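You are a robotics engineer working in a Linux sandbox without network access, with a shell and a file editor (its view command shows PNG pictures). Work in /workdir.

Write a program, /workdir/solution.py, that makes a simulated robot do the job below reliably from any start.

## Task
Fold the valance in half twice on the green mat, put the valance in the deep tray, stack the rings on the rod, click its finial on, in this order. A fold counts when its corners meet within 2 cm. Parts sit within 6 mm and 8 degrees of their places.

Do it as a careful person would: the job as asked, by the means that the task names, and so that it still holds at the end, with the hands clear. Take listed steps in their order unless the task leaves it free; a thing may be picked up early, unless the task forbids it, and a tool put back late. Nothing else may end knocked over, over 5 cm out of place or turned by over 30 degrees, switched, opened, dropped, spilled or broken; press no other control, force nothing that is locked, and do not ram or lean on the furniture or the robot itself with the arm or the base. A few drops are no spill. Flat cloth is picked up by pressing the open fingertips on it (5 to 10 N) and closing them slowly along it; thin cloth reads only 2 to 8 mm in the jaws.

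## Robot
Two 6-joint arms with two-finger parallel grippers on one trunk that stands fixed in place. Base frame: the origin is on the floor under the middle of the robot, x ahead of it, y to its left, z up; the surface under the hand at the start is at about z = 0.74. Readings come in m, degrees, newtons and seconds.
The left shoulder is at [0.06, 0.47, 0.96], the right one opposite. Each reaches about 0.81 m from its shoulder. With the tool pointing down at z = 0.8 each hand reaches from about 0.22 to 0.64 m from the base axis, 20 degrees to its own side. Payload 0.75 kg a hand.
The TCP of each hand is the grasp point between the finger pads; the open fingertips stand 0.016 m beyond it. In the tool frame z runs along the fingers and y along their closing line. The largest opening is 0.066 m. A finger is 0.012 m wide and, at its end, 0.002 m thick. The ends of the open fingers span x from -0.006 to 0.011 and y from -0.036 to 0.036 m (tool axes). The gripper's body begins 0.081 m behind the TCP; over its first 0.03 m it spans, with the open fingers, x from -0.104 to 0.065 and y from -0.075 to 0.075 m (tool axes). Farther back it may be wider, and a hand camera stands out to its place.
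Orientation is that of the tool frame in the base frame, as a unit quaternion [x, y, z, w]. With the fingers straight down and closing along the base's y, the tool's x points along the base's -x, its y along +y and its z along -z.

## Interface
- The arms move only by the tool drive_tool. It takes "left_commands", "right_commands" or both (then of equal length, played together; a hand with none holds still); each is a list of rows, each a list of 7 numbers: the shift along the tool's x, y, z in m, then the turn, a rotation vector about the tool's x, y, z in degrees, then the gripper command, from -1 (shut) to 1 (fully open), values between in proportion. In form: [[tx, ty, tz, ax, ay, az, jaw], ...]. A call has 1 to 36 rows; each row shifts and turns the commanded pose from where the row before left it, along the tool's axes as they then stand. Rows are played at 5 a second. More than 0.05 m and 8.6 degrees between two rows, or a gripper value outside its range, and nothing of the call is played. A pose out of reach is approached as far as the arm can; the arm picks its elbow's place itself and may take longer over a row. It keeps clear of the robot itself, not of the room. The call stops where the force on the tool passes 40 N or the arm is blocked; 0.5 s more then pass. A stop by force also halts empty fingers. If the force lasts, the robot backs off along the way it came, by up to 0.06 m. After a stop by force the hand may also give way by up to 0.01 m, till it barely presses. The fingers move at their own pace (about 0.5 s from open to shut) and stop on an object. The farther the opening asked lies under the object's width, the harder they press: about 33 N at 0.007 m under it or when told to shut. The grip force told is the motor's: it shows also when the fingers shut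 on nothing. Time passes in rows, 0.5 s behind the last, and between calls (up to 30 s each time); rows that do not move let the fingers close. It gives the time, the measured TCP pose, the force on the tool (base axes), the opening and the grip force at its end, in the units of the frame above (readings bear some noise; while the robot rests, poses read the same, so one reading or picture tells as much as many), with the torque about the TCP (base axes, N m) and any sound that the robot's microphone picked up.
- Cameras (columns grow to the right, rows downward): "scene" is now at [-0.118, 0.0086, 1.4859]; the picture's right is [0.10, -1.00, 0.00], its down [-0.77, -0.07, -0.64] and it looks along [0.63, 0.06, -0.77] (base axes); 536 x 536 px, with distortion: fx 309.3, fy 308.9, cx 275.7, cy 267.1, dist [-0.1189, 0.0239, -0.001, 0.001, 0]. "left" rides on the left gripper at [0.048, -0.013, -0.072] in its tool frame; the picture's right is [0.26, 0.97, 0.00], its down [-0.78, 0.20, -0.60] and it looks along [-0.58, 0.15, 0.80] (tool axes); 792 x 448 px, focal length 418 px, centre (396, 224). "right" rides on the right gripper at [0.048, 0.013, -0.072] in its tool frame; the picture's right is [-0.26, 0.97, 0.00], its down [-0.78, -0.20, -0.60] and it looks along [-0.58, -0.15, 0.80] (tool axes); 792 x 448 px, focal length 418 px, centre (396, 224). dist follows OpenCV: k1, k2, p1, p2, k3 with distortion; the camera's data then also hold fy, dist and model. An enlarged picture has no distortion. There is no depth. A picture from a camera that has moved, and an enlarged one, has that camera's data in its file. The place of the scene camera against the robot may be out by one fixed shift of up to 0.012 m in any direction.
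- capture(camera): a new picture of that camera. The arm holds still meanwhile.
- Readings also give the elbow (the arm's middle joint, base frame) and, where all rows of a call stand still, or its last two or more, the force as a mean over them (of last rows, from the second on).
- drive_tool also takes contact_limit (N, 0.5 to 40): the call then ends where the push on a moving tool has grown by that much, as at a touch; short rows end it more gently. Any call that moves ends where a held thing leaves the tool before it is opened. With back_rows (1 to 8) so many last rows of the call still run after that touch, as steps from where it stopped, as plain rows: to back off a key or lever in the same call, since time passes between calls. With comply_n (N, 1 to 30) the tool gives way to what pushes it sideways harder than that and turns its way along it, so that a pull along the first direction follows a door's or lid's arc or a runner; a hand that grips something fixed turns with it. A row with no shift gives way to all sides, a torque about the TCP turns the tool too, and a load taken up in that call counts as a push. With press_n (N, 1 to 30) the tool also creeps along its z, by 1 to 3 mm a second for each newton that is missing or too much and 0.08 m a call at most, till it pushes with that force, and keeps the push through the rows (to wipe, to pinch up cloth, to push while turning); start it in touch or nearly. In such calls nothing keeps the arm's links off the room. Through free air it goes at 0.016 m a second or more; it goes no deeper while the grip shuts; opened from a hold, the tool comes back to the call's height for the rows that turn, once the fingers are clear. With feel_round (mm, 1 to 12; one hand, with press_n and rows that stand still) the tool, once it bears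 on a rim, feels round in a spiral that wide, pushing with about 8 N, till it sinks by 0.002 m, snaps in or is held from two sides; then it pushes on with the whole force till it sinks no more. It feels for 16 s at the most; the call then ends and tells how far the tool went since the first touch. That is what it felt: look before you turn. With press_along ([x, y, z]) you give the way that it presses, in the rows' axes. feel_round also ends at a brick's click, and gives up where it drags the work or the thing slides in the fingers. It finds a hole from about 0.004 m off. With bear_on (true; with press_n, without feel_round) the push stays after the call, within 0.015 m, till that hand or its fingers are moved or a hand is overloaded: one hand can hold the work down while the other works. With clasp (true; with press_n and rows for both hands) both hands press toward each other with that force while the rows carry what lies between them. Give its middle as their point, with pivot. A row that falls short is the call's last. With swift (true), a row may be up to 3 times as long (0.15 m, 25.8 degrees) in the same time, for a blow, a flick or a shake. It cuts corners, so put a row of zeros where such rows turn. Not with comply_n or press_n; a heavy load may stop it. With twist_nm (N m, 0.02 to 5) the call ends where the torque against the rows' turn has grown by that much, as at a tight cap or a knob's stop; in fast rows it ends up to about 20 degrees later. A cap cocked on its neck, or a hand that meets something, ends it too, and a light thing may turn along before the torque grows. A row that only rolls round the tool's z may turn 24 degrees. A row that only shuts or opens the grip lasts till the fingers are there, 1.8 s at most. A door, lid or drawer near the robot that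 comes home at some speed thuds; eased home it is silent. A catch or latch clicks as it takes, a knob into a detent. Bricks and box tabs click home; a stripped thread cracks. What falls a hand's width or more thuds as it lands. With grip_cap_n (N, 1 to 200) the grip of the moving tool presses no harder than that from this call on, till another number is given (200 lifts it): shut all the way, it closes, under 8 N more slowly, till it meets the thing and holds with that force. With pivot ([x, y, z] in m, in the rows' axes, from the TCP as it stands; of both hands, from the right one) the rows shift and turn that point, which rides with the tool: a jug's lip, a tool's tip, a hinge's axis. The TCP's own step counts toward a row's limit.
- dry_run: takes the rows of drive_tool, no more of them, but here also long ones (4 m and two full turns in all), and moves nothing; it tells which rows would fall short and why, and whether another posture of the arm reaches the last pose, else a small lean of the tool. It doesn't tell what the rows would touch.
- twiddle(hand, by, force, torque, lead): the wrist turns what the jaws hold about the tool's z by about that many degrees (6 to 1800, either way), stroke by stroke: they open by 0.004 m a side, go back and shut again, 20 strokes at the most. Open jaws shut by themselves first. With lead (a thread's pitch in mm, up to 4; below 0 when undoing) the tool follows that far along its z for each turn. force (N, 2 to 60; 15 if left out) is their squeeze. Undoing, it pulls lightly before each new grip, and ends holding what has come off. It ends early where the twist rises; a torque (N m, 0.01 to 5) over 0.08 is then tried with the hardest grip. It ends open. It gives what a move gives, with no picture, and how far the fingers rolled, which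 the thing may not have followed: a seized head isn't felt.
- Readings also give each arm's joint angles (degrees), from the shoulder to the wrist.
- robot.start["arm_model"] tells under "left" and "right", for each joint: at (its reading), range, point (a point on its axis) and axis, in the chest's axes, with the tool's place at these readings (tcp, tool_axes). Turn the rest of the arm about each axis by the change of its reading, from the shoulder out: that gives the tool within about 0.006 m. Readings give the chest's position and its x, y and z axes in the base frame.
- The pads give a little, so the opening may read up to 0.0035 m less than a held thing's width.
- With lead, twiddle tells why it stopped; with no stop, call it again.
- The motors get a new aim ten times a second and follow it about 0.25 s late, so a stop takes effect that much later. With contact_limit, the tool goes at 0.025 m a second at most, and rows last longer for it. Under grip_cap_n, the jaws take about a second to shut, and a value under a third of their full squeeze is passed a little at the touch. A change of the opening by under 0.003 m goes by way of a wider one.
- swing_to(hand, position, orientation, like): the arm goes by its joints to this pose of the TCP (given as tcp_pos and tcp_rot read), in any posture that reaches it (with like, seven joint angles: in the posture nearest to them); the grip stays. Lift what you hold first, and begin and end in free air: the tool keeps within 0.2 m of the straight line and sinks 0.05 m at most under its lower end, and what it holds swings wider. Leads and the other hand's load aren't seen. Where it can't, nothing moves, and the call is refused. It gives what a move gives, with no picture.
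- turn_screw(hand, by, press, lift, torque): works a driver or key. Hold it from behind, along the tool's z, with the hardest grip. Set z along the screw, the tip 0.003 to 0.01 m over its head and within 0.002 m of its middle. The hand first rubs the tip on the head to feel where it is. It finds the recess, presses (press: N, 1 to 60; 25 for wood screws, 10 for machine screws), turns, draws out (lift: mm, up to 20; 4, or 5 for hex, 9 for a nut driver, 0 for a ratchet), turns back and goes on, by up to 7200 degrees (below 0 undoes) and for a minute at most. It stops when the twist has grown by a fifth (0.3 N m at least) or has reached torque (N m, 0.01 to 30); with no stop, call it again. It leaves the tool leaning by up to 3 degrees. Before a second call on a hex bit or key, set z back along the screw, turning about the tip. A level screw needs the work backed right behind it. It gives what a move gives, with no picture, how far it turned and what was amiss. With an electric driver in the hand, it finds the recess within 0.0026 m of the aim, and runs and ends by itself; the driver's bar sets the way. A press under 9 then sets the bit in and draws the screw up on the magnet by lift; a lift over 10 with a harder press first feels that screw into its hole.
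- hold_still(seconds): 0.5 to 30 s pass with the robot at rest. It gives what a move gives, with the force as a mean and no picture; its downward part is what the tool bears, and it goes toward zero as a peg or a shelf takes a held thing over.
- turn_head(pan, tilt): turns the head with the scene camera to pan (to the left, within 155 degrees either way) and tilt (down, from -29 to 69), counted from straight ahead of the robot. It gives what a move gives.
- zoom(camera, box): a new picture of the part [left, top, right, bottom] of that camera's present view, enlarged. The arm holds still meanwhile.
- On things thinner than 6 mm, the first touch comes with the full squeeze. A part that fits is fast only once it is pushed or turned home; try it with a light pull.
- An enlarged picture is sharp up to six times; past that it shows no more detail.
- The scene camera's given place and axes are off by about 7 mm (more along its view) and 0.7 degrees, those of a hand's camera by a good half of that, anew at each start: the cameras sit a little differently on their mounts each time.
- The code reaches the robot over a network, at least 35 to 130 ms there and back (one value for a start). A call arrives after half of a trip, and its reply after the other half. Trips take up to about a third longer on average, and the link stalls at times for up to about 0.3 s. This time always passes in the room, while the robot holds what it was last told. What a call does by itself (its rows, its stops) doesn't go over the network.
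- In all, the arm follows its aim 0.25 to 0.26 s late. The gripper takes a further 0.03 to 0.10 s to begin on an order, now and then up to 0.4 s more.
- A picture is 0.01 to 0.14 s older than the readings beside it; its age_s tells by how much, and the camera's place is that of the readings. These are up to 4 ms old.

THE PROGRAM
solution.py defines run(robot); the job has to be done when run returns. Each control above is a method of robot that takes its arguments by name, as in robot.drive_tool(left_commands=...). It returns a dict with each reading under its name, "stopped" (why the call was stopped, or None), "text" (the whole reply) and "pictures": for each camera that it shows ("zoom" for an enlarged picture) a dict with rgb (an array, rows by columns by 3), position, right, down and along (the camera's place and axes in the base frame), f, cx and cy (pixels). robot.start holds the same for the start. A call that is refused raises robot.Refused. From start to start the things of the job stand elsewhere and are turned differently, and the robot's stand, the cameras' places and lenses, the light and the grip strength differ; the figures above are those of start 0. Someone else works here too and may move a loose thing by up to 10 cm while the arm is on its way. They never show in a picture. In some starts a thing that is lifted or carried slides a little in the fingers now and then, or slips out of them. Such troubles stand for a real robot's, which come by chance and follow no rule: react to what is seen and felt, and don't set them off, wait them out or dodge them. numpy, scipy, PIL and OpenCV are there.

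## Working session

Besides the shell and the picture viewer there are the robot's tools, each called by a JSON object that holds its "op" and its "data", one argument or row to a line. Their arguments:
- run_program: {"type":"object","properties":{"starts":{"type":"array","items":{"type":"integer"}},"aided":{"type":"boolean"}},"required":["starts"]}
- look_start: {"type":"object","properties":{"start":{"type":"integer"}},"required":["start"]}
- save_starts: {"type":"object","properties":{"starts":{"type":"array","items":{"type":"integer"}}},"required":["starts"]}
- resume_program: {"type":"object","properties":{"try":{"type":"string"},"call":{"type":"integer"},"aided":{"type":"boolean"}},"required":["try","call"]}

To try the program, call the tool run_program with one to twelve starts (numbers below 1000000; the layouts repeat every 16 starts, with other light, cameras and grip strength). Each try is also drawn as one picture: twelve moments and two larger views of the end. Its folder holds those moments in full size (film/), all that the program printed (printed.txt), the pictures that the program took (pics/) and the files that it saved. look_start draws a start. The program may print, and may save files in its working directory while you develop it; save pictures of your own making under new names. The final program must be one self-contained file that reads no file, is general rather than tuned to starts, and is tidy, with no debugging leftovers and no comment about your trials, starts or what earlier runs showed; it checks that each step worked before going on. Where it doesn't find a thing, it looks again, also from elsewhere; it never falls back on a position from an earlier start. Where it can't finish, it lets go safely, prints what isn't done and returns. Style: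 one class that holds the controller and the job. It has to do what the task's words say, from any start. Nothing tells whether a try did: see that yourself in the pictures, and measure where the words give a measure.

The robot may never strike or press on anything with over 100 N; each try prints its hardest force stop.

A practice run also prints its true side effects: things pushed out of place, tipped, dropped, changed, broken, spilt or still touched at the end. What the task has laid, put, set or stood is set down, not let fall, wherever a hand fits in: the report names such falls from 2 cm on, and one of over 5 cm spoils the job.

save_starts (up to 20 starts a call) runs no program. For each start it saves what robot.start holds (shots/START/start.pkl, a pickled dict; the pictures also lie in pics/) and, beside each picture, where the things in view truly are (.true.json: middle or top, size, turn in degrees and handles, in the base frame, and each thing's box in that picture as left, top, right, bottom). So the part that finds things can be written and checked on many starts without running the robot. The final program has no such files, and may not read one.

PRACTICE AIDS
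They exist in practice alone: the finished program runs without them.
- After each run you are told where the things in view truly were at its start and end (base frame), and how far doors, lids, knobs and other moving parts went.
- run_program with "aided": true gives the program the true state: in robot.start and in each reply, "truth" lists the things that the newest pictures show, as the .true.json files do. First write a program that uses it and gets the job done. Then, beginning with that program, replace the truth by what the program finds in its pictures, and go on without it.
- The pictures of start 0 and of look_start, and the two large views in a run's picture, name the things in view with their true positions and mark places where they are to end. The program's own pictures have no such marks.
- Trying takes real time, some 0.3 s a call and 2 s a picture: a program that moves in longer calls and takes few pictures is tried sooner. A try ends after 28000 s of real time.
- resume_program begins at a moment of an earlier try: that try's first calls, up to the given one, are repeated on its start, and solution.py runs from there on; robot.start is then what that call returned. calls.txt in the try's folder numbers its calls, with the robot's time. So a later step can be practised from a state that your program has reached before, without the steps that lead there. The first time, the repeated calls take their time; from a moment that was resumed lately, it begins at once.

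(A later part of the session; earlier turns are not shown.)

View /workdir/runs/146_start499/film.png

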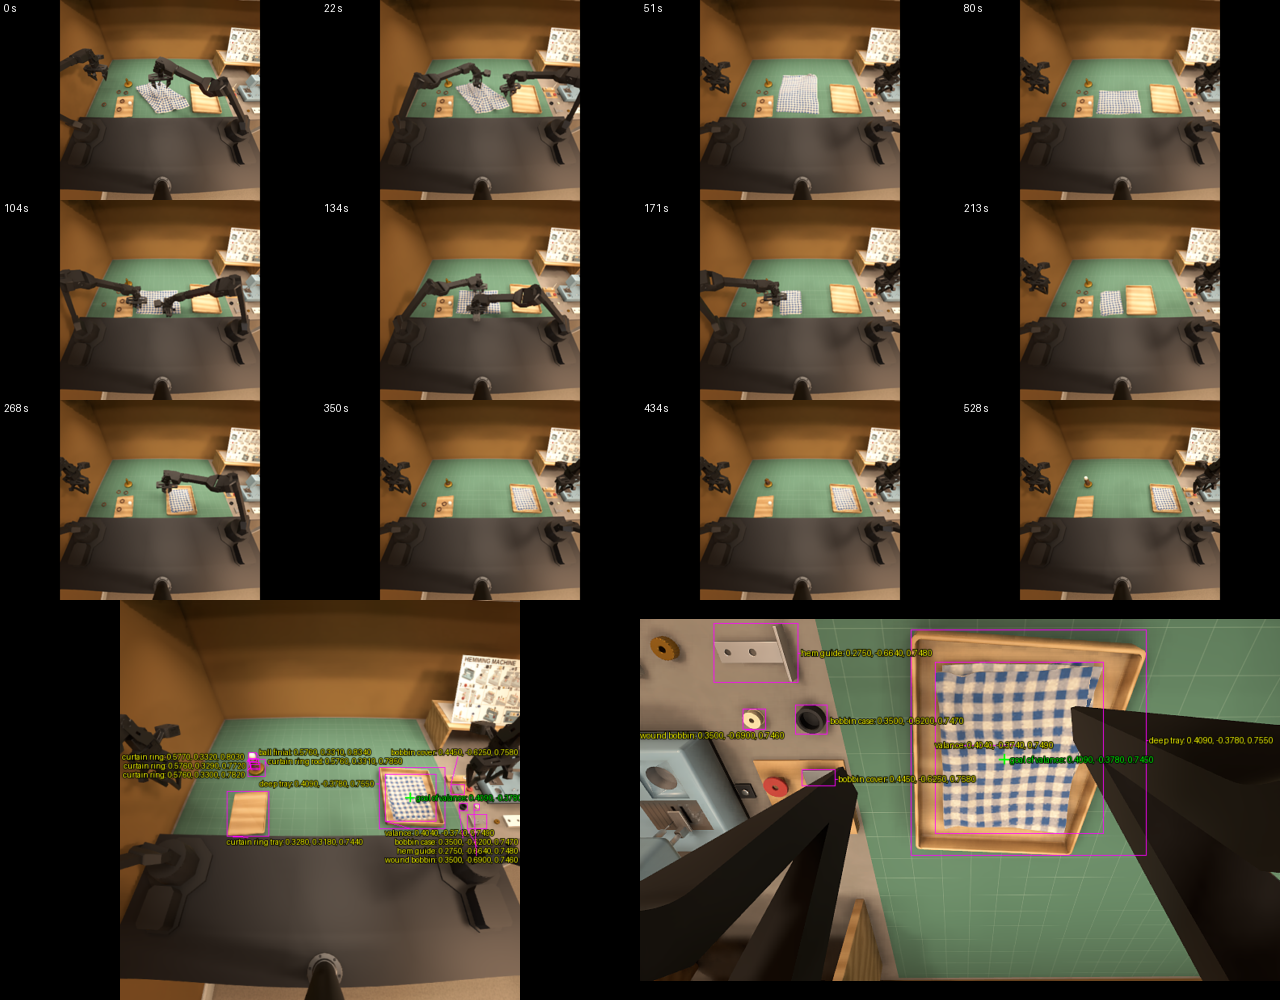

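{"op": "run_program", "data": {
  "starts": [508,509,510,511,512,513,514,515,516,517]
}}

```text
start 508: the program ran to its end; ended at 428 s after 276 calls; force stops 0; side effects: none; picture: runs/147_start508/film.png
truly, at the start (base frame, m): valance middle [0.434, 0.012, 0.746], its own corners [[0.379, -0.011, 0.742], [0.331, -0.234, 0.745], [0.425, 0.038, 0.754], [0.553, 0.255, 0.742]], 60% lying open; green mat top [0.612, 0.019, 0.74], turned -90.0 degrees; order tray top [0.443, -0.374, 0.745], turned -93.0 degrees; curtain ring rod middle [0.563, 0.403, 0.785], turned -23.0 degrees; curtain ring middle [0.339, 0.377, 0.75], turned -72.0 degrees; curtain ring middle [0.37, 0.544, 0.745], turned -168.0 degrees; curtain ring middle [0.493, 0.272, 0.745], turned -88.0 degrees; curtain ring middle [0.275, 0.366, 0.75], turned 33.0 degrees; curtain ring middle [0.32, 0.465, 0.745], turned 135.0 degrees; ball finial middle [0.408, 0.304, 0.76], turned -81.0 degrees; curtain ring tray middle [0.331, 0.327, 0.744], turned -81.0 degrees
truly, at the end (base frame, m): valance middle [0.443, -0.377, 0.748], its own corners [[0.322, -0.298, 0.746], [0.326, -0.295, 0.749], [0.327, -0.288, 0.75], [0.331, -0.299, 0.754]], 26% lying open; green mat top [0.612, 0.019, 0.74], turned -90.0 degrees; order tray top [0.442, -0.378, 0.745], turned -92.0 degrees; curtain ring rod middle [0.561, 0.403, 0.785], turned -23.0 degrees; curtain ring middle [0.561, 0.403, 0.782], turned -61.0 degrees; curtain ring middle [0.561, 0.403, 0.772], turned -175.0 degrees; curtain ring middle [0.562, 0.403, 0.761], turned -75.0 degrees; curtain ring middle [0.562, 0.402, 0.803], turned 87.0 degrees; curtain ring middle [0.562, 0.404, 0.793], turned 127.0 degrees; ball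 finial middle [0.561, 0.403, 0.834], turned -67.0 degrees; curtain ring tray middle [0.331, 0.327, 0.744], turned -81.0 degrees; bobbin case middle [0.35, -0.62, 0.747], turned -90.0 degrees; hem guide middle [0.275, -0.664, 0.748], turned -90.0 degrees; deep tray middle [0.442, -0.378, 0.755], turned -92.0 degrees; bobbin cover middle [0.445, -0.625, 0.758], turned -90.0 degrees; wound bobbin middle [0.35, -0.69, 0.746], turned -90.0 degrees

start 509: the program ran to its end; ended at 509 s after 334 calls; force stops 0; side effects: none; picture: runs/147_start509/film.png
truly, at the start (base frame, m): valance middle [0.434, 0.111, 0.746], its own corners [[0.379, 0.089, 0.742], [0.331, -0.135, 0.745], [0.425, 0.137, 0.754], [0.553, 0.355, 0.742]], 60% lying open; green mat top [0.612, 0.119, 0.74], turned -90.0 degrees; order tray top [0.385, -0.279, 0.745], turned -94.0 degrees; curtain ring rod middle [0.517, 0.483, 0.785], turned -1.0 degrees; curtain ring middle [0.392, 0.601, 0.745], turned 141.0 degrees; curtain ring middle [0.273, 0.375, 0.75], turned -85.0 degrees; curtain ring middle [0.422, 0.373, 0.75], turned 163.0 degrees; curtain ring middle [0.622, 0.487, 0.745], turned -118.0 degrees; curtain ring middle [0.531, 0.391, 0.745], turned -131.0 degrees; ball finial middle [0.282, 0.552, 0.755], turned -98.0 degrees; bobbin cover middle [0.445, -0.525, 0.758], turned -90.0 degrees; thread guide post middle [0.51, -0.52, 0.766], turned -90.0 degrees; bobbin case middle [0.35, -0.52, 0.747], turned -90.0 degrees; spool pin middle [0.51, -0.59, 0.791], turned -90.0 degrees; spool felt middle [0.445, -0.591, 0.754], turned -90.0 degrees; pin rack middle [0.47, -0.555, 0.749], turned -90.0 degrees
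truly, at the end (base frame, m): valance middle [0.391, -0.28, 0.749], its own corners [[0.277, -0.184, 0.746], [0.279, -0.199, 0.749], [0.281, -0.188, 0.75], [0.282, -0.196, 0.754]], 26% lying open; green mat top [0.612, 0.119, 0.74], turned -90.0 degrees; order tray top [0.389, -0.278, 0.745], turned -94.0 degrees; curtain ring rod middle [0.517, 0.483, 0.785], turned -1.0 degrees; curtain ring middle [0.519, 0.484, 0.793], turned 132.0 degrees; curtain ring middle [0.517, 0.484, 0.803], turned -54.0 degrees; curtain ring middle [0.518, 0.485, 0.782], turned 176.0 degrees; curtain ring middle [0.516, 0.483, 0.761], turned -114.0 degrees; curtain ring middle [0.518, 0.483, 0.772], turned -61.0 degrees; ball finial middle [0.517, 0.483, 0.834], turned -117.0 degrees; curtain ring tray middle [0.34, 0.415, 0.744], turned -85.0 degrees; hem guide middle [0.275, -0.564, 0.748], turned -90.0 degrees; bobbin case middle [0.35, -0.52, 0.747], turned -90.0 degrees; wound bobbin middle [0.35, -0.59, 0.746], turned -90.0 degrees; bobbin cover middle [0.445, -0.525, 0.758], turned -90.0 degrees; deep tray middle [0.389, -0.278, 0.755], turned -94.0 degrees

start 510: the program ran to its end; ended at 455 s after 301 calls; force stops 0; side effects: none; picture: runs/147_start510/film.png
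truly, at the start (base frame, m): valance middle [0.434, 0.011, 0.746], its own corners [[0.379, -0.011, 0.742], [0.331, -0.235, 0.745], [0.425, 0.037, 0.754], [0.553, 0.255, 0.742]], 60% lying open; green mat top [0.612, 0.019, 0.74], turned -90.0 degrees; order tray top [0.446, -0.391, 0.745], turned -81.0 degrees; curtain ring rod middle [0.626, 0.327, 0.785], turned -22.0 degrees; curtain ring middle [0.261, 0.346, 0.75], turned -89.0 degrees; curtain ring middle [0.406, 0.343, 0.75], turned 44.0 degrees; curtain ring middle [0.512, 0.278, 0.745], turned -179.0 degrees; curtain ring middle [0.495, 0.364, 0.745], turned 14.0 degrees; curtain ring middle [0.397, 0.484, 0.745], turned -44.0 degrees; ball finial middle [0.253, 0.275, 0.76], turned 163.0 degrees; curtain ring tray middle [0.331, 0.313, 0.744], turned -89.0 degrees; deep tray middle [0.446, -0.391, 0.755], turned -81.0 degrees
truly, at the end (base frame, m): valance middle [0.454, -0.398, 0.749], its own corners [[0.332, -0.322, 0.746], [0.338, -0.326, 0.748], [0.331, -0.321, 0.748], [0.335, -0.332, 0.754]], 25% lying open; green mat top [0.612, 0.019, 0.74], turned -90.0 degrees; order tray top [0.45, -0.395, 0.745], turned -82.0 degrees; curtain ring rod middle [0.626, 0.327, 0.785], turned -22.0 degrees; curtain ring middle [0.628, 0.327, 0.803], turned -36.0 degrees; curtain ring middle [0.627, 0.328, 0.782], turned 54.0 degrees; curtain ring middle [0.627, 0.328, 0.772], turned -172.0 degrees; curtain ring middle [0.628, 0.328, 0.761], turned 10.0 degrees; curtain ring middle [0.628, 0.327, 0.793], turned -58.0 degrees; ball finial middle [0.626, 0.327, 0.834], turned 155.0 degrees; curtain ring tray middle [0.332, 0.313, 0.744], turned -89.0 degrees; bobbin case middle [0.35, -0.62, 0.747], turned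 -90.0 degrees; hem guide middle [0.275, -0.664, 0.748], turned -90.0 degrees; deep tray middle [0.45, -0.395, 0.755], turned -82.0 degrees; bobbin cover middle [0.445, -0.625, 0.758], turned -90.0 degrees; wound bobbin middle [0.35, -0.69, 0.746], turned -90.0 degrees

start 511: the program ran to its end; ended at 415 s after 277 calls; force stops 0; side effects: none; picture: runs/147_start511/film.png
truly, at the start (base frame, m): valance middle [0.415, 0.013, 0.746], its own corners [[0.36, -0.01, 0.742], [0.313, -0.233, 0.745], [0.407, 0.04, 0.755], [0.532, 0.258, 0.742]], 60% lying open; green mat top [0.612, 0.019, 0.74], turned -90.0 degrees; order tray top [0.387, -0.39, 0.745], turned -88.0 degrees; curtain ring rod middle [0.521, 0.306, 0.785], turned -87.0 degrees; curtain ring middle [0.317, 0.298, 0.75], turned -21.0 degrees; curtain ring middle [0.247, 0.295, 0.75], turned -88.0 degrees; curtain ring middle [0.382, 0.31, 0.75], turned -12.0 degrees; curtain ring middle [0.48, 0.386, 0.745], turned -173.0 degrees; curtain ring middle [0.613, 0.345, 0.745], turned 119.0 degrees; ball finial middle [0.379, 0.487, 0.755], turned -105.0 degrees; curtain ring tray middle [0.315, 0.333, 0.744], turned -88.0 degrees; deep tray middle [0.387, -0.39, 0.755], turned -88.0 degrees
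truly, at the end (base frame, m): valance middle [0.389, -0.395, 0.749], its own corners [[0.264, -0.322, 0.746], [0.271, -0.321, 0.748], [0.271, -0.314, 0.75], [0.272, -0.326, 0.752]], 27% lying open; green mat top [0.612, 0.019, 0.74], turned -90.0 degrees; order tray top [0.391, -0.392, 0.745], turned -88.0 degrees; curtain ring rod middle [0.521, 0.306, 0.785], turned -87.0 degrees; curtain ring middle [0.521, 0.307, 0.793], turned -9.0 degrees; curtain ring middle [0.521, 0.306, 0.803], turned -106.0 degrees; curtain ring middle [0.522, 0.308, 0.782], turned -1.0 degrees; curtain ring middle [0.522, 0.308, 0.772], turned -171.0 degrees; curtain ring middle [0.52, 0.306, 0.761], turned 100.0 degrees; ball finial middle [0.521, 0.306, 0.834], turned -123.0 degrees; curtain ring tray middle [0.316, 0.333, 0.744], turned -88.0 degrees; deep tray middle [0.391, -0.392, 0.755], turned -88.0 degrees; bobbin case middle [0.35, -0.62, 0.747], turned -90.0 degrees; hem guide middle [0.275, -0.664, 0.748], turned -90.0 degrees; bobbin cover middle [0.445, -0.625, 0.758], turned -90.0 degrees; wound bobbin middle [0.35, -0.69, 0.746], turned -90.0 degrees

start 512: the program ran to its end; ended at 493 s after 326 calls; force stops 0; side effects: none; picture: runs/147_start512/film.png
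truly, at the start (base frame, m): valance middle [0.434, 0.061, 0.746], its own corners [[0.379, 0.039, 0.742], [0.331, -0.185, 0.745], [0.425, 0.087, 0.754], [0.553, 0.305, 0.742]], 60% lying open; green mat top [0.612, 0.069, 0.74], turned -90.0 degrees; order tray top [0.427, -0.34, 0.745], turned -102.0 degrees; curtain ring rod middle [0.562, 0.37, 0.785], turned -88.0 degrees; curtain ring middle [0.291, 0.534, 0.745], turned 118.0 degrees; curtain ring middle [0.272, 0.398, 0.75], turned 27.0 degrees; curtain ring middle [0.337, 0.41, 0.75], turned -87.0 degrees; curtain ring middle [0.424, 0.552, 0.745], turned 167.0 degrees; curtain ring middle [0.554, 0.462, 0.745], turned -69.0 degrees; ball finial middle [0.478, 0.454, 0.755], turned -60.0 degrees; curtain ring tray middle [0.337, 0.375, 0.744], turned -87.0 degrees
truly, at the end (base frame, m): valance middle [0.426, -0.341, 0.749], its own corners [[0.321, -0.24, 0.747], [0.328, -0.239, 0.748], [0.329, -0.232, 0.749], [0.33, -0.239, 0.751]], 26% lying open; green mat top [0.612, 0.069, 0.74], turned -90.0 degrees; order tray top [0.428, -0.343, 0.745], turned -101.0 degrees; curtain ring rod middle [0.562, 0.369, 0.785], turned -88.0 degrees; curtain ring middle [0.563, 0.37, 0.793], turned 97.0 degrees; curtain ring middle [0.563, 0.369, 0.803], turned 36.0 degrees; curtain ring middle [0.562, 0.372, 0.782], turned -60.0 degrees; curtain ring middle [0.562, 0.371, 0.772], turned 145.0 degrees; curtain ring middle [0.562, 0.37, 0.761], turned -50.0 degrees; ball finial middle [0.562, 0.369, 0.834], turned -72.0 degrees; curtain ring tray middle [0.337, 0.375, 0.744], turned -87.0 degrees; hem guide middle [0.275, -0.614, 0.748], turned -90.0 degrees; bobbin case middle [0.35, -0.57, 0.747], turned -90.0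 degrees; deep tray middle [0.428, -0.343, 0.755], turned -101.0 degrees; wound bobbin middle [0.35, -0.64, 0.746], turned -90.0 degrees; bobbin cover middle [0.445, -0.575, 0.758], turned -90.0 degrees

start 513: the program ran to its end; ended at 576 s after 497 calls; force stops 15, the hardest at 42 N; side effects: none; picture: runs/147_start513/film.png
truly, at the start (base frame, m): valance middle [0.434, 0.012, 0.746], its own corners [[0.379, -0.011, 0.742], [0.331, -0.234, 0.745], [0.425, 0.038, 0.754], [0.553, 0.255, 0.742]], 60% lying open; green mat top [0.612, 0.019, 0.74], turned -90.0 degrees; order tray top [0.424, -0.367, 0.745], turned -87.0 degrees; curtain ring rod middle [0.518, 0.31, 0.785], turned -88.0 degrees; curtain ring middle [0.314, 0.292, 0.75], turned 15.0 degrees; curtain ring middle [0.425, 0.269, 0.75], turned -77.0 degrees; curtain ring middle [0.402, 0.348, 0.75], turned -133.0 degrees; curtain ring middle [0.417, 0.468, 0.745], turned -103.0 degrees; curtain ring middle [0.626, 0.294, 0.745], turned 119.0 degrees; ball finial middle [0.306, 0.545, 0.755], turned 1.0 degrees; curtain ring tray middle [0.35, 0.316, 0.744], turned -91.0 degrees; deep tray middle [0.424, -0.367, 0.755], turned -87.0 degrees
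truly, at the end (base frame, m): valance middle [0.421, -0.368, 0.749], its own corners [[0.292, -0.306, 0.746], [0.3, -0.3, 0.748], [0.297, -0.294, 0.749], [0.301, -0.305, 0.755]], 26% lying open; green mat top [0.612, 0.019, 0.74], turned -90.0 degrees; order tray top [0.426, -0.369, 0.745], turned -87.0 degrees; curtain ring rod middle [0.518, 0.31, 0.785], turned -88.0 degrees; curtain ring middle [0.517, 0.311, 0.803], turned 35.0 degrees; curtain ring middle [0.517, 0.31, 0.782], turned -48.0 degrees; curtain ring middle [0.519, 0.311, 0.793], turned -132.0 degrees; curtain ring middle [0.516, 0.308, 0.772], turned -123.0 degrees; curtain ring middle [0.517, 0.309, 0.761], turned 120.0 degrees; ball finial middle [0.233, 0.594, 0.755], turned 6.0 degrees; curtain ring tray middle [0.35, 0.316, 0.744], turned -91.0 degrees; deep tray middle [0.426, -0.369, 0.755], turned -87.0 degrees; bobbin case middle [0.35, -0.62, 0.747], turned -90.0 degrees; hem guide middle [0.275, -0.664, 0.748], turned -90.0 degrees; bobbin cover middle [0.445, -0.625, 0.758], turned -90.0 degrees; wound bobbin middle [0.35, -0.69, 0.746], turned -90.0 degrees
Not done: click the finial on (the finial is not clicked on).

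start 514: the program ran to its end; ended at 454 s after 296 calls; force stops 0; side effects: none; picture: runs/147_start514/film.png
truly, at the start (base frame, m): valance middle [0.434, 0.011, 0.746], its own corners [[0.379, -0.011, 0.742], [0.331, -0.235, 0.745], [0.425, 0.037, 0.754], [0.553, 0.255, 0.742]], 60% lying open; green mat top [0.612, 0.019, 0.74], turned -90.0 degrees; order tray top [0.403, -0.368, 0.745], turned -88.0 degrees; curtain ring rod middle [0.515, 0.31, 0.785], turned -90.0 degrees; curtain ring middle [0.315, 0.296, 0.75], turned 159.0 degrees; curtain ring middle [0.362, 0.483, 0.745], turned -103.0 degrees; curtain ring middle [0.489, 0.514, 0.745], turned -98.0 degrees; curtain ring middle [0.4, 0.371, 0.75], turned 6.0 degrees; curtain ring middle [0.565, 0.398, 0.745], turned 35.0 degrees; ball finial middle [0.257, 0.357, 0.76], turned 80.0 degrees; curtain ring tray middle [0.333, 0.324, 0.744], turned -88.0 degrees; deep tray middle [0.403, -0.368, 0.755], turned -88.0 degrees
truly, at the end (base frame, m): valance middle [0.409, -0.38, 0.749], its own corners [[0.293, -0.289, 0.746], [0.293, -0.303, 0.748], [0.293, -0.296, 0.749], [0.296, -0.302, 0.755]], 26% lying open; green mat top [0.612, 0.019, 0.74], turned -90.0 degrees; order tray top [0.405, -0.374, 0.745], turned -88.0 degrees; curtain ring rod middle [0.515, 0.31, 0.785], turned -90.0 degrees; curtain ring middle [0.515, 0.311, 0.803], turned 170.0 degrees; curtain ring middle [0.516, 0.311, 0.793], turned -123.0 degrees; curtain ring middle [0.515, 0.31, 0.772], turned -129.0 degrees; curtain ring middle [0.515, 0.31, 0.782], turned 36.0 degrees; curtain ring middle [0.515, 0.31, 0.761], turned -25.0 degrees; ball finial middle [0.515, 0.31, 0.834], turned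 71.0 degrees; curtain ring tray middle [0.333, 0.324, 0.744], turned -88.0 degrees; deep tray middle [0.405, -0.374, 0.755], turned -88.0 degrees; bobbin case middle [0.35, -0.62, 0.747], turned -90.0 degrees; hem guide middle [0.275, -0.664, 0.748], turned -90.0 degrees; bobbin cover middle [0.445, -0.625, 0.758], turned -90.0 degrees; wound bobbin middle [0.35, -0.69, 0.746], turned -90.0 degrees

start 515: the program ran to its end; ended at 464 s after 323 calls; force stops 0; side effects: none; picture: runs/147_start515/film.png
truly, at the start (base frame, m): valance middle [0.434, 0.011, 0.746], its own corners [[0.379, -0.011, 0.742], [0.331, -0.235, 0.745], [0.425, 0.037, 0.754], [0.553, 0.255, 0.742]], 60% lying open; green mat top [0.612, 0.019, 0.74], turned -90.0 degrees; order tray top [0.405, -0.377, 0.745], turned -94.0 degrees; curtain ring rod middle [0.578, 0.329, 0.785], turned 2.0 degrees; curtain ring middle [0.475, 0.334, 0.745], turned -103.0 degrees; curtain ring middle [0.293, 0.354, 0.75], turned -135.0 degrees; curtain ring middle [0.377, 0.345, 0.75], turned 83.0 degrees; curtain ring middle [0.345, 0.507, 0.745], turned -121.0 degrees; curtain ring middle [0.486, 0.406, 0.745], turned -55.0 degrees; ball finial middle [0.347, 0.269, 0.76], turned -165.0 degrees; curtain ring tray middle [0.328, 0.318, 0.744], turned -85.0 degrees
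truly, at the end (base frame, m): valance middle [0.41, -0.385, 0.749], its own corners [[0.299, -0.29, 0.746], [0.297, -0.306, 0.748], [0.294, -0.3, 0.749], [0.301, -0.304, 0.755]], 25% lying open; green mat top [0.612, 0.019, 0.74], turned -90.0 degrees; order tray top [0.409, -0.377, 0.745], turned -94.0 degrees; curtain ring rod middle [0.578, 0.329, 0.785], turned 2.0 degrees; curtain ring middle [0.578, 0.327, 0.772], turned -98.0 degrees; curtain ring middle [0.579, 0.328, 0.803], turned -110.0 degrees; curtain ring middle [0.579, 0.329, 0.782], turned 89.0 degrees; curtain ring middle [0.579, 0.329, 0.793], turned -146.0 degrees; curtain ring middle [0.578, 0.327, 0.761], turned -100.0 degrees; ball finial middle [0.578, 0.329, 0.834], turned -150.0 degrees; curtain ring tray middle [0.328, 0.318, 0.744], turned -85.0 degrees; deep tray middle [0.409, -0.377, 0.755], turned -94.0 degrees; bobbin case middle [0.35, -0.62, 0.747], turned -90.0 degrees; hem guide middle [0.275, -0.664, 0.748], turned -90.0 degrees; bobbin cover middle [0.445, -0.625, 0.758], turned -90.0 degrees; wound bobbin middle [0.35, -0.69, 0.746], turned -90.0 degrees

start 516: the program ran to its end; ended at 430 s after 289 calls; force stops 0; side effects: none; picture: runs/147_start516/film.png
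truly, at the start (base frame, m): valance middle [0.434, 0.011, 0.746], its own corners [[0.379, -0.011, 0.742], [0.331, -0.235, 0.745], [0.425, 0.037, 0.754], [0.553, 0.255, 0.742]], 60% lying open; green mat top [0.612, 0.019, 0.74], turned -90.0 degrees; curtain ring rod middle [0.509, 0.308, 0.785], turned -93.0 degrees; curtain ring middle [0.266, 0.476, 0.745], turned 109.0 degrees; curtain ring middle [0.514, 0.398, 0.745], turned -169.0 degrees; curtain ring middle [0.595, 0.374, 0.745], turned -69.0 degrees; curtain ring middle [0.309, 0.332, 0.75], turned -82.0 degrees; curtain ring middle [0.349, 0.44, 0.745], turned 33.0 degrees; ball finial middle [0.427, 0.483, 0.755], turned 74.0 degrees; curtain ring tray middle [0.319, 0.312, 0.744], turned -89.0 degrees
truly, at the end (base frame, m): valance middle [0.414, -0.402, 0.748], its own corners [[0.289, -0.336, 0.746], [0.292, -0.328, 0.748], [0.292, -0.319, 0.748], [0.295, -0.339, 0.755]], 26% lying open; green mat top [0.612, 0.019, 0.74], turned -90.0 degrees; order tray top [0.418, -0.4, 0.745], turned -90.0 degrees; curtain ring rod middle [0.509, 0.308, 0.785], turned -93.0 degrees; curtain ring middle [0.508, 0.307, 0.803], turned 83.0 degrees; curtain ring middle [0.51, 0.307, 0.772], turned -118.0 degrees; curtain ring middle [0.509, 0.307, 0.761], turned -97.0 degrees; curtain ring middle [0.508, 0.307, 0.793], turned -76.0 degrees; curtain ring middle [0.51, 0.308, 0.782], turned 22.0 degrees; ball finial middle [0.509, 0.308, 0.834], turned 55.0 degrees; curtain ring tray middle [0.319, 0.312, 0.744], turned -89.0 degrees; deep tray middle [0.418, -0.4, 0.755], turned -90.0 degrees; bobbin case middle [0.35, -0.62, 0.747], turned -90.0 degrees; hem guide middle [0.275, -0.664, 0.748], turned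 -90.0 degrees; bobbin cover middle [0.445, -0.625, 0.758], turned -90.0 degrees; wound bobbin middle [0.35, -0.69, 0.746], turned -90.0 degrees
Perhaps not done: the corners of the valance seem to lie 3.4 cm apart.

start 517: the program ran to its end; ended at 430 s after 295 calls; force stops 0; side effects: none; picture: runs/147_start517/film.png
truly, at the start (base frame, m): valance middle [0.434, 0.011, 0.746], its own corners [[0.379, -0.011, 0.742], [0.331, -0.235, 0.745], [0.425, 0.037, 0.754], [0.553, 0.255, 0.742]], 60% lying open; green mat top [0.612, 0.019, 0.74], turned -90.0 degrees; order tray top [0.449, -0.38, 0.745], turned -82.0 degrees; curtain ring rod middle [0.546, 0.359, 0.785], turned -87.0 degrees; curtain ring middle [0.371, 0.455, 0.745], turned -77.0 degrees; curtain ring middle [0.284, 0.34, 0.75], turned -44.0 degrees; curtain ring middle [0.39, 0.335, 0.75], turned -100.0 degrees; curtain ring middle [0.304, 0.263, 0.75], turned -14.0 degrees; curtain ring middle [0.316, 0.565, 0.745], turned -18.0 degrees; ball finial middle [0.418, 0.263, 0.76], turned -94.0 degrees; curtain ring tray middle [0.349, 0.303, 0.744], turned -94.0 degrees
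truly, at the end (base frame, m): valance middle [0.453, -0.382, 0.749], its own corners [[0.326, -0.308, 0.746], [0.338, -0.307, 0.748], [0.334, -0.3, 0.75], [0.336, -0.311, 0.754]], 27% lying open; green mat top [0.612, 0.019, 0.74], turned -90.0 degrees; order tray top [0.448, -0.383, 0.745], turned -83.0 degrees; curtain ring rod middle [0.546, 0.359, 0.785], turned -87.0 degrees; curtain ring middle [0.546, 0.358, 0.772], turned -89.0 degrees; curtain ring middle [0.548, 0.359, 0.803], turned -32.0 degrees; curtain ring middle [0.546, 0.358, 0.761], turned -82.0 degrees; curtain ring middle [0.548, 0.359, 0.793], turned 33.0 degrees; curtain ring middle [0.548, 0.359, 0.782], turned -121.0 degrees; ball finial middle [0.546, 0.359, 0.834], turned -76.0 degrees; curtain ring tray middle [0.349, 0.303, 0.744], turned -94.0 degrees; bobbin case middle [0.35, -0.62, 0.747], turned -90.0 degrees; hem guide middle [0.275, -0.664, 0.748], turned -90.0 degrees; deep tray middle [0.448, -0.383, 0.755], turned -83.0 degrees; bobbin cover middle [0.445, -0.625, 0.758], turned -90.0 degrees; wound bobbin middle [0.35, -0.69, 0.746], turned -90.0 degrees
```

```bash
cd /workdir && nproc && cat runs/147_start513/printed.txt; sed -n '290,500p' runs/147_start513/calls.txt | cut -c1-170 | head -120; ls runs/147_start513/pics | tail -70 | tr '\n' ' '; for s in 508 509 510 511 512 513 514 515 516 517; do stat -c '%y %n' runs/147_start$s/film.png; done
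```

```text
2
Not done: click the finial on (the finial is not clicked on).
290 447.6 s drive_tool
291 450.7 s drive_tool
292 451.5 s drive_tool
293 452.7 s drive_tool
294 454.2 s drive_tool
295 456.4 s drive_tool
296 456.4 s zoom
297 457.5 s zoom
298 458.1 s dry_run
299 458.1 s dry_run
300 458.2 s dry_run
301 458.3 s dry_run
302 458.4 s dry_run
303 458.5 s dry_run
304 458.5 s dry_run
305 458.6 s dry_run
306 458.7 s dry_run
307 458.7 s dry_run
308 458.8 s dry_run
309 458.9 s dry_run
310 458.9 s dry_run
311 459.0 s dry_run
312 459.1 s dry_run
313 459.2 s dry_run
314 459.3 s dry_run
315 459.3 s dry_run
316 461.2 s drive_tool
317 461.3 s capture
318 462.4 s dry_run
319 462.4 s dry_run
320 462.5 s dry_run
321 462.6 s dry_run
322 462.7 s dry_run
323 462.7 s dry_run
324 462.8 s dry_run
325 462.9 s dry_run
326 462.9 s dry_run
327 463.0 s dry_run
328 463.1 s dry_run
329 463.1 s dry_run
330 463.2 s dry_run
331 463.3 s dry_run
332 463.4 s dry_run
333 463.4 s dry_run
334 463.5 s dry_run
335 463.6 s dry_run
336 464.7 s drive_tool
337 464.7 s capture
338 466.0 s drive_tool
339 467.8 s drive_tool
340 471.2 s drive_tool
341 472.0 s drive_tool
342 472.9 s drive_tool
343 474.0 s drive_tool
344 474.8 s swing_to
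345 476.7 s drive_tool
346 476.8 s zoom
347 477.8 s zoom
348 478.6 s dry_run
349 478.6 s dry_run
350 478.7 s dry_run
351 478.8 s dry_run
352 478.9 s dry_run
353 478.9 s dry_run
354 479.0 s dry_run
355 479.1 s dry_run
356 479.1 s dry_run
357 479.2 s dry_run
358 479.3 s dry_run
359 479.4 s dry_run
360 479.4 s dry_run
361 479.5 s dry_run
362 479.6 s dry_run
363 479.7 s dry_run
364 479.8 s dry_run
365 479.8 s dry_run
366 481.8 s drive_tool
367 482.0 s capture
368 482.9 s dry_run
369 483.0 s dry_run
370 483.1 s dry_run
371 483.1 s dry_run
372 483.2 s dry_run
373 483.3 s dry_run
374 483.4 s dry_run
375 483.5 s dry_run
376 483.6 s dry_run
377 483.6 s dry_run
378 483.7 s dry_run
379 483.8 s dry_run
380 483.9 s dry_run
381 483.9 s dry_run
382 484.2 s dry_run
383 484.3 s dry_run
384 484.4 s dry_run
385 484.5 s dry_run
386 485.5 s drive_tool
387 485.6 s capture
388 487.0 s drive_tool
389 488.4 s drive_tool
390 491.8 s drive_tool
391 492.5 s drive_tool
392 493.7 s drive_tool
393 494.9 s drive_tool
394 495.6 s swing_to
395 497.4 s drive_tool
396 497.5 s zoom
397 498.6 s zoom
398 499.3 s dry_run
399 499.4 s dry_run
400 499.4 s dry_run
401 499.5 s dry_run
402 499.6 s dry_run
403 499.6 s dry_run
404 499.7 s dry_run
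405 499.8 s dry_run
406 499.8 s dry_run
407 499.9 s dry_run
408 500.0 s dry_run
409 500.1 s dry_run
337_zoom.json 337_zoom.png 357_left.json 357_left.png 378_left.json 378_left.png 387_zoom.json 387_zoom.png 388_zoom.json 388_zoom.png 408_left.json 408_left.png 428_left.json 428_left.png 438_zoom.json 438_zoom.png 439_zoom.json 439_zoom.png 459_left.json 459_left.png 479_left.json 479_left.png 489_zoom.json 489_zoom.png 490_zoom.json 490_zoom.png 493_left.json 493_left.png 496_left.json 496_left.png 498_zoom.json 498_zoom.png 499_zoom.json 499_zoom.png 502_left.json 502_left.png 505_left.json 505_left.png 507_zoom.json 507_zoom.png 508_zoom.json 508_zoom.png 511_left.json 511_left.png 514_left.json 514_left.png 517_zoom.json 517_zoom.png 518_zoom.json 518_zoom.png 520_left.json 520_left.png 522_left.json 522_left.png 524_left.json 524_left.png 526_left.json 526_left.png 528_left.json 528_left.png 530_left.json 530_left.png 532_left.json 532_left.png 534_left.json 534_left.png 536_left.json 536_left.png 538_left.json 538_left.png 1970-01-01 00:00:00.000000000 +0000 runs/147_start508/film.png
1970-01-01 00:00:00.000000000 +0000 runs/147_start509/film.png
1970-01-01 00:00:00.000000000 +0000 runs/147_start510/film.png
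1970-01-01 00:00:00.000000000 +0000 runs/147_start511/film.png
1970-01-01 00:00:00.000000000 +0000 runs/147_start512/film.png
1970-01-01 00:00:00.000000000 +0000 runs/147_start513/film.png
1970-01-01 00:00:00.000000000 +0000 runs/147_start514/film.png
1970-01-01 00:00:00.000000000 +0000 runs/147_start515/film.png
1970-01-01 00:00:00.000000000 +0000 runs/147_start516/film.png
1970-01-01 00:00:00.000000000 +0000 runs/147_start517/film.png
```

```bash
cd /workdir && sed -n '1225,1538p' solution.py
```

```text
            return 1.0
        inside = self.in_ring_tray(tips[:, :2])
        return inside.min() - TRAY_RIM if self.floor_at(place) else -inside.max()

    def crowding(self, pose, gap, place):
        """How close the left hand comes, at this pose, to all but the part at place."""
        fingers = [(x * (0.006 + 0.2 * up), y * (gap / 2 + 0.003 + 0.4 * up), -up)
                   for up in np.arange(0, 0.1, 0.01) for x in (-1, 0, 1) for y in (-1, 1)]
        body = [(x, y, -0.097) for x in np.linspace(-0.107, 0.062, 10) for y in np.linspace(-0.075, 0.075, 9)]
        camera = [(x, y, -0.078) for x in (0.035, 0.06) for y in (-0.035, -0.013, 0.01)]
        points = np.array(fingers + body + camera) @ pose[:3, :3].T + pose[:3, 3] - MAT_Z * UP
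        posts = [(*self.rod, BASE_RADIUS, BASE_HEIGHT), (*self.rod, SHAFT_RADIUS, PEG_TOP)]
        posts += [(*other, PARTS[kind][0], 2 * PARTS[kind][1] + self.floor_at(other))
                  for kind, other in self.loose if np.linalg.norm(other - place) > 0.025]
        posts = np.array(posts)[:, None]
        room = np.maximum(np.linalg.norm(points[:, :2] - posts[..., :2], axis=2) - posts[..., 2], points[:, 2] - posts[..., 3])
        cost = 10 * max(0.016 - min(room.min(), self.wall - points[:, 1].max()), 0)
        cost += 10 * max(0.178 - points[points[:, 2] < 0.13, 0].min(initial=1), 0)
        return cost + 3 * np.clip(0.005 - self.rim_room(pose, gap, place), 0, 0.007)

    def grasp_pose(self, kind, place, yaw, lean):
        """The pose that has the part's widest girth between the pads and the fingertips just off the floor."""
        middle, clearance = PARTS[kind][1:]
        pose = self.downward(self.at(place, self.floor_at(place) + middle), yaw, lean)
        return self.shifted(pose, (middle - clearance - 0.005 * np.linalg.norm(pose[:2, 2])) / -pose[2, 2] * pose[:3, 2])

    def hover_pose(self, grasp):
        """A pose above all things from which the hand camera has the place of a grasp between the fingers."""
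        hover = grasp @ self.pose((0.04, 0, -0.11))
        hover[2, 3] = MAT_Z + PEG_TOP + 0.025
        return hover

    def choose_grasp(self, kind, place, gap):
        """The yaw and lean that keep the hand clear of other things and let it reach both the part and the rod."""
        upright = self.downward(self.at(self.rod, PEG_TOP + 0.012), self.bearing("left", self.rod))
        needed = self.apart(upright, self.reachable("left", upright))[1]
        choices = []
        for yaw in range(-110, 111, 10):
            for lean in (-10, -5, 0, 3, 6, 10, 15, 20, 25, 30, 35):
                grasp = self.grasp_pose(kind, place, yaw, lean)
                poses = [self.hover_pose(grasp), self.shifted(grasp, 0.03 * UP), grasp]
                if max(self.wrist_span("left", pose) for pose in poses) <= REACH:
                    cost = sum(self.crowding(pose, gap, place) for pose in poses[::2])
                    cost += 0.00005 * abs(yaw - self.bearing("left", place)) + 0.00003 * (lean - needed) ** 2
                    choices.append((cost + (0.003 if kind == "finial" else 0.0005) * max(needed - lean, 0), yaw, lean, poses))
        for _, yaw, lean, poses in sorted(choices, key=lambda choice: choice[0])[:25]:
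            if self.can_reach("left", poses):
                return yaw, lean
        return None

    def holds(self, kind):
        return abs(self.state["left_finger_gap"] - 2 * PARTS[kind][0] + 0.001) < 0.005

    def nudge(self, grasp, shift):
        """Put the shut fingertips into a ring and slide it along."""
        path = [self.shifted(grasp, np.r_[part * shift, height]) for part, height in ((0, 0.1), (0, 0.03), (0, 0.001), (1, 0.001))]
        self.move({"left": [self.reachable("left", pose) for pose in path[:2]]}, speed=0.15, gap=0.002)
        self.move({"left": [self.reachable("left", pose) for pose in path[2:]]}, speed=0.04, rest=1)
        self.move({"left": [self.reachable("left", self.shifted(grasp, np.r_[0.85 * shift, height])) for height in (0.001, 0.1)]},
                  speed=0.15)

    def take(self, kind, grasp, above, gap):
        """Come down from above, grip the part and lift it.  Gives the pose at which the hand took it, or None."""
        self.move({"left": [above, self.shifted(grasp, 0.03 * UP)]}, speed=0.15)
        self.move({"left": grasp}, speed=0.05, rest=1)
        self.settle(["left"], 0.0015, 1)
        for cap in (12, 200):
            self.grip(["left"], 0.0, grip_cap_n=cap)
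        taken, held = self.where("left"), self.holds(kind)
        if not held:
            self.grip(["left"], gap)
        self.move({"left": [self.shifted(grasp, 0.03 * UP), above]}, speed=0.15)
        self.anchor("left")
        return taken if held else None

    def pick_up(self, kind, place):
        """Take a part with the left hand.  Gives the hand's pose there and the place of the part's foot in the hand, or None."""
        gap = 2 * PARTS[kind][0] + 0.012
        angles = self.choose_grasp(kind, place, gap)
        if angles is None:
            return None
        self.move({"left": self.hover_pose(self.grasp_pose(kind, place, *angles))}, speed=0.25, gap=gap, rest=1)
        view = self.without(self.hand_view("left"), "rod", self.at(self.rod, 0))
        place = self.find(view, kind, place, 0.02, self.floor_at(place))
        if place is None:
            return None
        grasp = self.grasp_pose(kind, place, *angles)
        if kind == "ring" and self.floor_at(place) and self.rim_room(grasp, gap, place) < 0.001:
            self.nudge(grasp, 0.032 * self.unit(self.ring_tray[0] - place))
            return None
        taken = self.take(kind, grasp, self.reachable("left", self.shifted(grasp, 0.1 * UP)), gap)
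        foot = self.pose(self.at(place, self.floor_at(place)), self.turn(np.radians(angles[0]) * UP))
        return None if taken is None else (grasp, np.linalg.inv(taken) @ foot)

    def over_rod(self, held, height, back=0.0):
        """The hand's pose that holds a part upright with its foot at this height on the rod's axis, or short of it."""
        frame = self.pose(self.at(self.rod, height), self.turn(np.radians(self.bearing("left", self.rod)) * UP))
        frame = frame @ self.pose((-back, 0, 0))
        for lean in np.radians(np.arange(30)):
            pose = frame @ self.pose(axes=self.turn((0, -lean, 0))) @ np.linalg.inv(held)
            if self.wrist_span("left", pose) <= REACH:
                break
        return pose

    def take_aim(self, kind, held):
        """Look from just short of the rod at both it and the part.  Gives the part's place in the hand, or None."""
        self.move({"left": self.over_rod(held, PEG_TOP + 0.02, 0.08 if kind == "ring" else 0.14)}, rest=1)
        view = self.hand_view("left")
        hand = view["pose"] @ np.linalg.inv(self.mounted(view["mount"], self.errors["left"])) @ self.pose(TIP)
        foot = (hand @ held)[:3, 3]
        ray, matches = self.unit(foot - view["pose"][:3, 3]), []
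        for slide in np.arange(-0.005, 0.0091, 0.001):
            near = foot + slide * ray
            matches += [(score - 4 * abs(slide), np.r_[place, near[2]])
                        for score, place, _ in self.locate(view, kind, near, 0.01, near[2] - MAT_Z, pixel=0.0003)]
        score, foot = max(matches, key=lambda match: match[0], default=(0, None))
        if score < LIKE_ENOUGH[kind] or not self.holds(kind):
            return None
        rod = self.find(self.without(view, kind, foot), "rod", self.rod, 0.015)
        if rod is None:
            return None
        self.rod = rod
        return self.pose((np.linalg.inv(hand) @ np.r_[foot, 1])[:3], held[:3, :3])

    def put_back(self):
        """Set what the left hand holds down where it was taken."""
        (kind, grasp), self.carried = self.carried, None
        if self.state["left_finger_gap"] < 0.003:
            return
        self.move({"left": [self.reachable("left", self.shifted(grasp, 0.11 * UP)), self.shifted(grasp, 0.03 * UP)]})
        self.move({"left": self.shifted(grasp, 0.001 * UP)}, speed=0.05, rest=1)
        self.grip(["left"], 2 * PARTS[kind][0] + 0.012, 2)
        self.move({"left": self.reachable("left", self.shifted(grasp, 0.11 * UP))}, speed=0.15)

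    def bring(self, kind, place):
        """Fetch a part and hold it just over the rod's peg.  Gives its pose in the hand, or None."""
        self.misses.append(place)
        taken = self.pick_up(kind, place)
        if taken is None:
            return None
        self.carried, held = (kind, taken[0]), taken[1]
        for _ in range(3):
            aimed = self.take_aim(kind, held)
            if aimed is not None:
                self.move({"left": [self.over_rod(aimed, PEG_TOP + lift) for lift in (0.015, 0.003)]}, speed=0.1)
                self.settle(["left"], 0.0007)
            if not self.holds(kind):
                break
            if aimed is not None:
                return aimed
            self.survey()
        self.put_back()
        return None

    def leave_rod(self, kind, held):
        self.carried = None
        self.grip(["left"], 2 * PARTS[kind][0] + 0.014, 2)
        self.move({"left": [self.over_rod(held, height) for height in (SHAFT_TOP, PEG_TOP + 0.035)]}, speed=0.15)

    def stack_rings(self):
        expected = 0
        for _ in range(20):
            self.survey()
            rings = [place for kind, place in self.loose if kind == "ring" and not self.given_up(place)]
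            expected = max(expected, self.stacked + len(rings))
            place = max(rings, key=lambda ring: ring[0]) if rings else self.search("ring", wide=self.stacked < expected)
            if place is None:
                break
            held = self.bring("ring", place)
            if held is not None:
                heights = SHAFT_TOP - 0.008, BASE_HEIGHT + self.stacked * RING_HEIGHT + 0.001
                self.move({"left": [self.over_rod(held, height) for height in heights]}, speed=0.05, rest=1)
                self.leave_rod("ring", held)
        if self.stacked < expected or not expected:
            raise Failed(f"only {self.stacked} rings are on the rod")

    def finial_is_on(self):
        self.park("left")
        view = self.scene_view(self.at(self.rod, SHAFT_TOP), 0.2)
        return self.find(view, "finial", self.rod, 0.005, SHAFT_TOP) is not None

    def find_peg(self, held):
        """Lower the finial over the peg, trying round about while it stands on it.  Gives its place in the hand, or None."""
        for x, y in ((0, 0), (3, 0), (-3, 0), (0, 3), (0, -3), (6, 0), (-6, 0)):
            tried = held @ self.pose((x / 1000, y / 1000, 0))
            self.move({"left": self.over_rod(tried, PEG_TOP + 0.003)}, speed=0.05)
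            self.settle(["left"], 0.0007)
            self.move({"left": self.over_rod(tried, SHAFT_TOP + 0.003)}, speed=0.02, rest=1)
            if (self.where("left") @ held)[2, 3] < MAT_Z + PEG_TOP - 0.004:
                return tried
            self.move({"left": self.over_rod(tried, PEG_TOP + 0.005)}, speed=0.05)
        return None

    def press_finial(self, held):
        """Press harder and harder till the finial snaps."""
        for depth in (0.008, 0.013, 0.018):
            self.move({"left": self.over_rod(held, SHAFT_TOP - depth)}, speed=0.02, rest=1)
            if any(sound in str(self.state.get("heard")) for sound in ("snap", "click")):
                return True
        return False

    def see_lying(self, place, gap):
        """Look down at the finial.  If it lies on its side, gives its place and the direction from its foot to its top."""
        angles = self.choose_grasp("finial", place, gap)
        if angles is None:
            return None
        self.move({"left": self.hover_pose(self.grasp_pose("finial", place, *angles))}, speed=0.25, gap=gap, rest=1)
        view, floor = self.without(self.hand_view("left"), "rod", self.at(self.rod, 0)), self.floor_at(place)
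        standing, lying = ((self.locate(view, kind, place, 0.02, floor, yaws) + [(0,)])[0]
                           for kind, yaws in (("finial", [0]), ("lying finial", np.arange(0, 360, 10))))
        margin = 0.05 if floor else -0.1                                               # outlines are faint on the pale tray
        return lying[1:] if lying[0] > max(standing[0] + margin, LIKE_ENOUGH["finial"]) else None

    def choose_tipping(self, place, pointing, gap):
        """The pose to take the lying finial round its girth, and the one that tips it over its foot on the free mat.

        Where there is no room to lean the hand far enough, the finial is only moved there.
        """
        choices = []
        for way, own, last_yaw, last_lean in ((1, pointing, -40, 40), (-1, pointing + 180, -110, -30)):
            yaw = (own + 180) % 360 - 180
            for lean in range(-25, 41, 5):
                grasp, tipping = self.grasp_pose("finial", place, yaw, lean), way * (last_lean - lean)
                poses = [self.reachable("left", self.shifted(grasp, 0.11 * UP)), self.shifted(grasp, 0.04 * UP), grasp]
                if abs(yaw) <= 110 and max(self.wrist_span("left", pose) for pose in poses) <= REACH:
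                    cost = sum(self.crowding(pose, gap, place) for pose in poses) - 0.0002 * tipping
                    last = self.downward(self.at((0.42, self.lane + 0.11), 0), last_yaw, last_lean if tipping >= 55 else lean)
                    choices.append((cost, poses, last))
        return next(((poses[-1], last) for _, poses, last in sorted(choices, key=lambda choice: choice[0])
                     if self.can_reach("left", poses)), None)

    def stand_up(self, place):
        """Stand the finial on its foot.  False if it doesn't lie on its side."""
        gap = 2 * PARTS["finial"][0] + 0.012
        lying = self.see_lying(place, gap)
        if lying is None:
            return False
        place, pointing = lying
        poses = self.choose_tipping(place, pointing, gap)
        if poses is None:
            raise Failed("the finial lies on its side where the hand cannot take it")
        grasp, last = poses
        above = self.reachable("left", self.shifted(grasp, 0.11 * UP))
        self.travel({"left": above})
        taken = self.take("finial", grasp, above, gap)
        if taken is not None:
            points = self.shape("lying finial")[0] @ self.turn(np.radians(pointing) * UP).T + self.at(place, self.floor_at(place))
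            lowest = ((points - taken[:3, 3]) @ taken[:3, :3] @ last[2, :3]).min()
            self.carried = "finial", self.shifted(last, -lowest * UP)
            self.travel({"left": self.reachable("left", self.shifted(last, 0.12 * UP))})
            self.put_back()
        return True

    def click_finial(self):
        for attempt in range(8):
            self.survey()
            balls = [place for kind, place in self.loose if kind == "finial" and not self.given_up(place)]
            place = balls[0] if balls else self.search("finial")
            if place is None:
                break
            if attempt and self.stand_up(place):
                continue
            held = self.bring("finial", place)
            if held is None:
                continue
            tried = self.find_peg(held)
            if tried is not None and self.press_finial(tried):
                self.move({"left": self.over_rod(tried, SHAFT_TOP - 0.002)}, speed=0.05)
                self.leave_rod("finial", tried)
                if self.finial_is_on():
                    return
            else:
                self.move({"left": self.over_rod(held if tried is None else tried, PEG_TOP + 0.02)}, speed=0.05)
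                self.put_back()
        raise Failed("the finial is not clicked on")

    # ------------------------------------------------------------------ the job

    def let_go(self):
        """Set down what the hands hold, open them and take them clear."""
        if self.carried is not None:
            self.put_back()
        lowered = {}
        for hand in HANDS:
            x, y, height = self.goal[hand][:3, 3] - MAT_Z * UP
            if self.gap[hand] == 0 and self.has_cloth(hand) and height > 0.06:
                pose = self.pose(self.at((min(x + height, 0.6), y), 0.04), self.goal[hand][:3, :3])
                lowered[hand] = self.reachable(hand, pose)
        if lowered:
            self.move(lowered, speed=0.12)
        self.grip([hand for hand in HANDS if self.gap[hand] < 0.028] or HANDS, 0.028, 2)
        self.rise(HANDS, 0.15)
        self.park(*HANDS)

    def run(self):
        steps = [("fold the valance twice", (self.calibrate, self.choose_lane, self.fold_valance)),
                 ("put the valance in the deep tray", (self.put_in_tray,)),
                 ("stack the rings on the rod", (self.stack_rings,)),
                 ("click the finial on", (self.click_finial,))]
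        try:
            while steps:
                for action in steps[0][1]:
                    action()
                steps.pop(0)
        except (Failed, self.robot.Refused) as error:
            print(f"Not done: {', '.join(name for name, _ in steps)} ({error}).")
            for tidy_up in (self.let_go, self.return_tray):
                with contextlib.suppress(Failed, self.robot.Refused):
                    tidy_up()


def run(robot):
    Job(robot).run()
```

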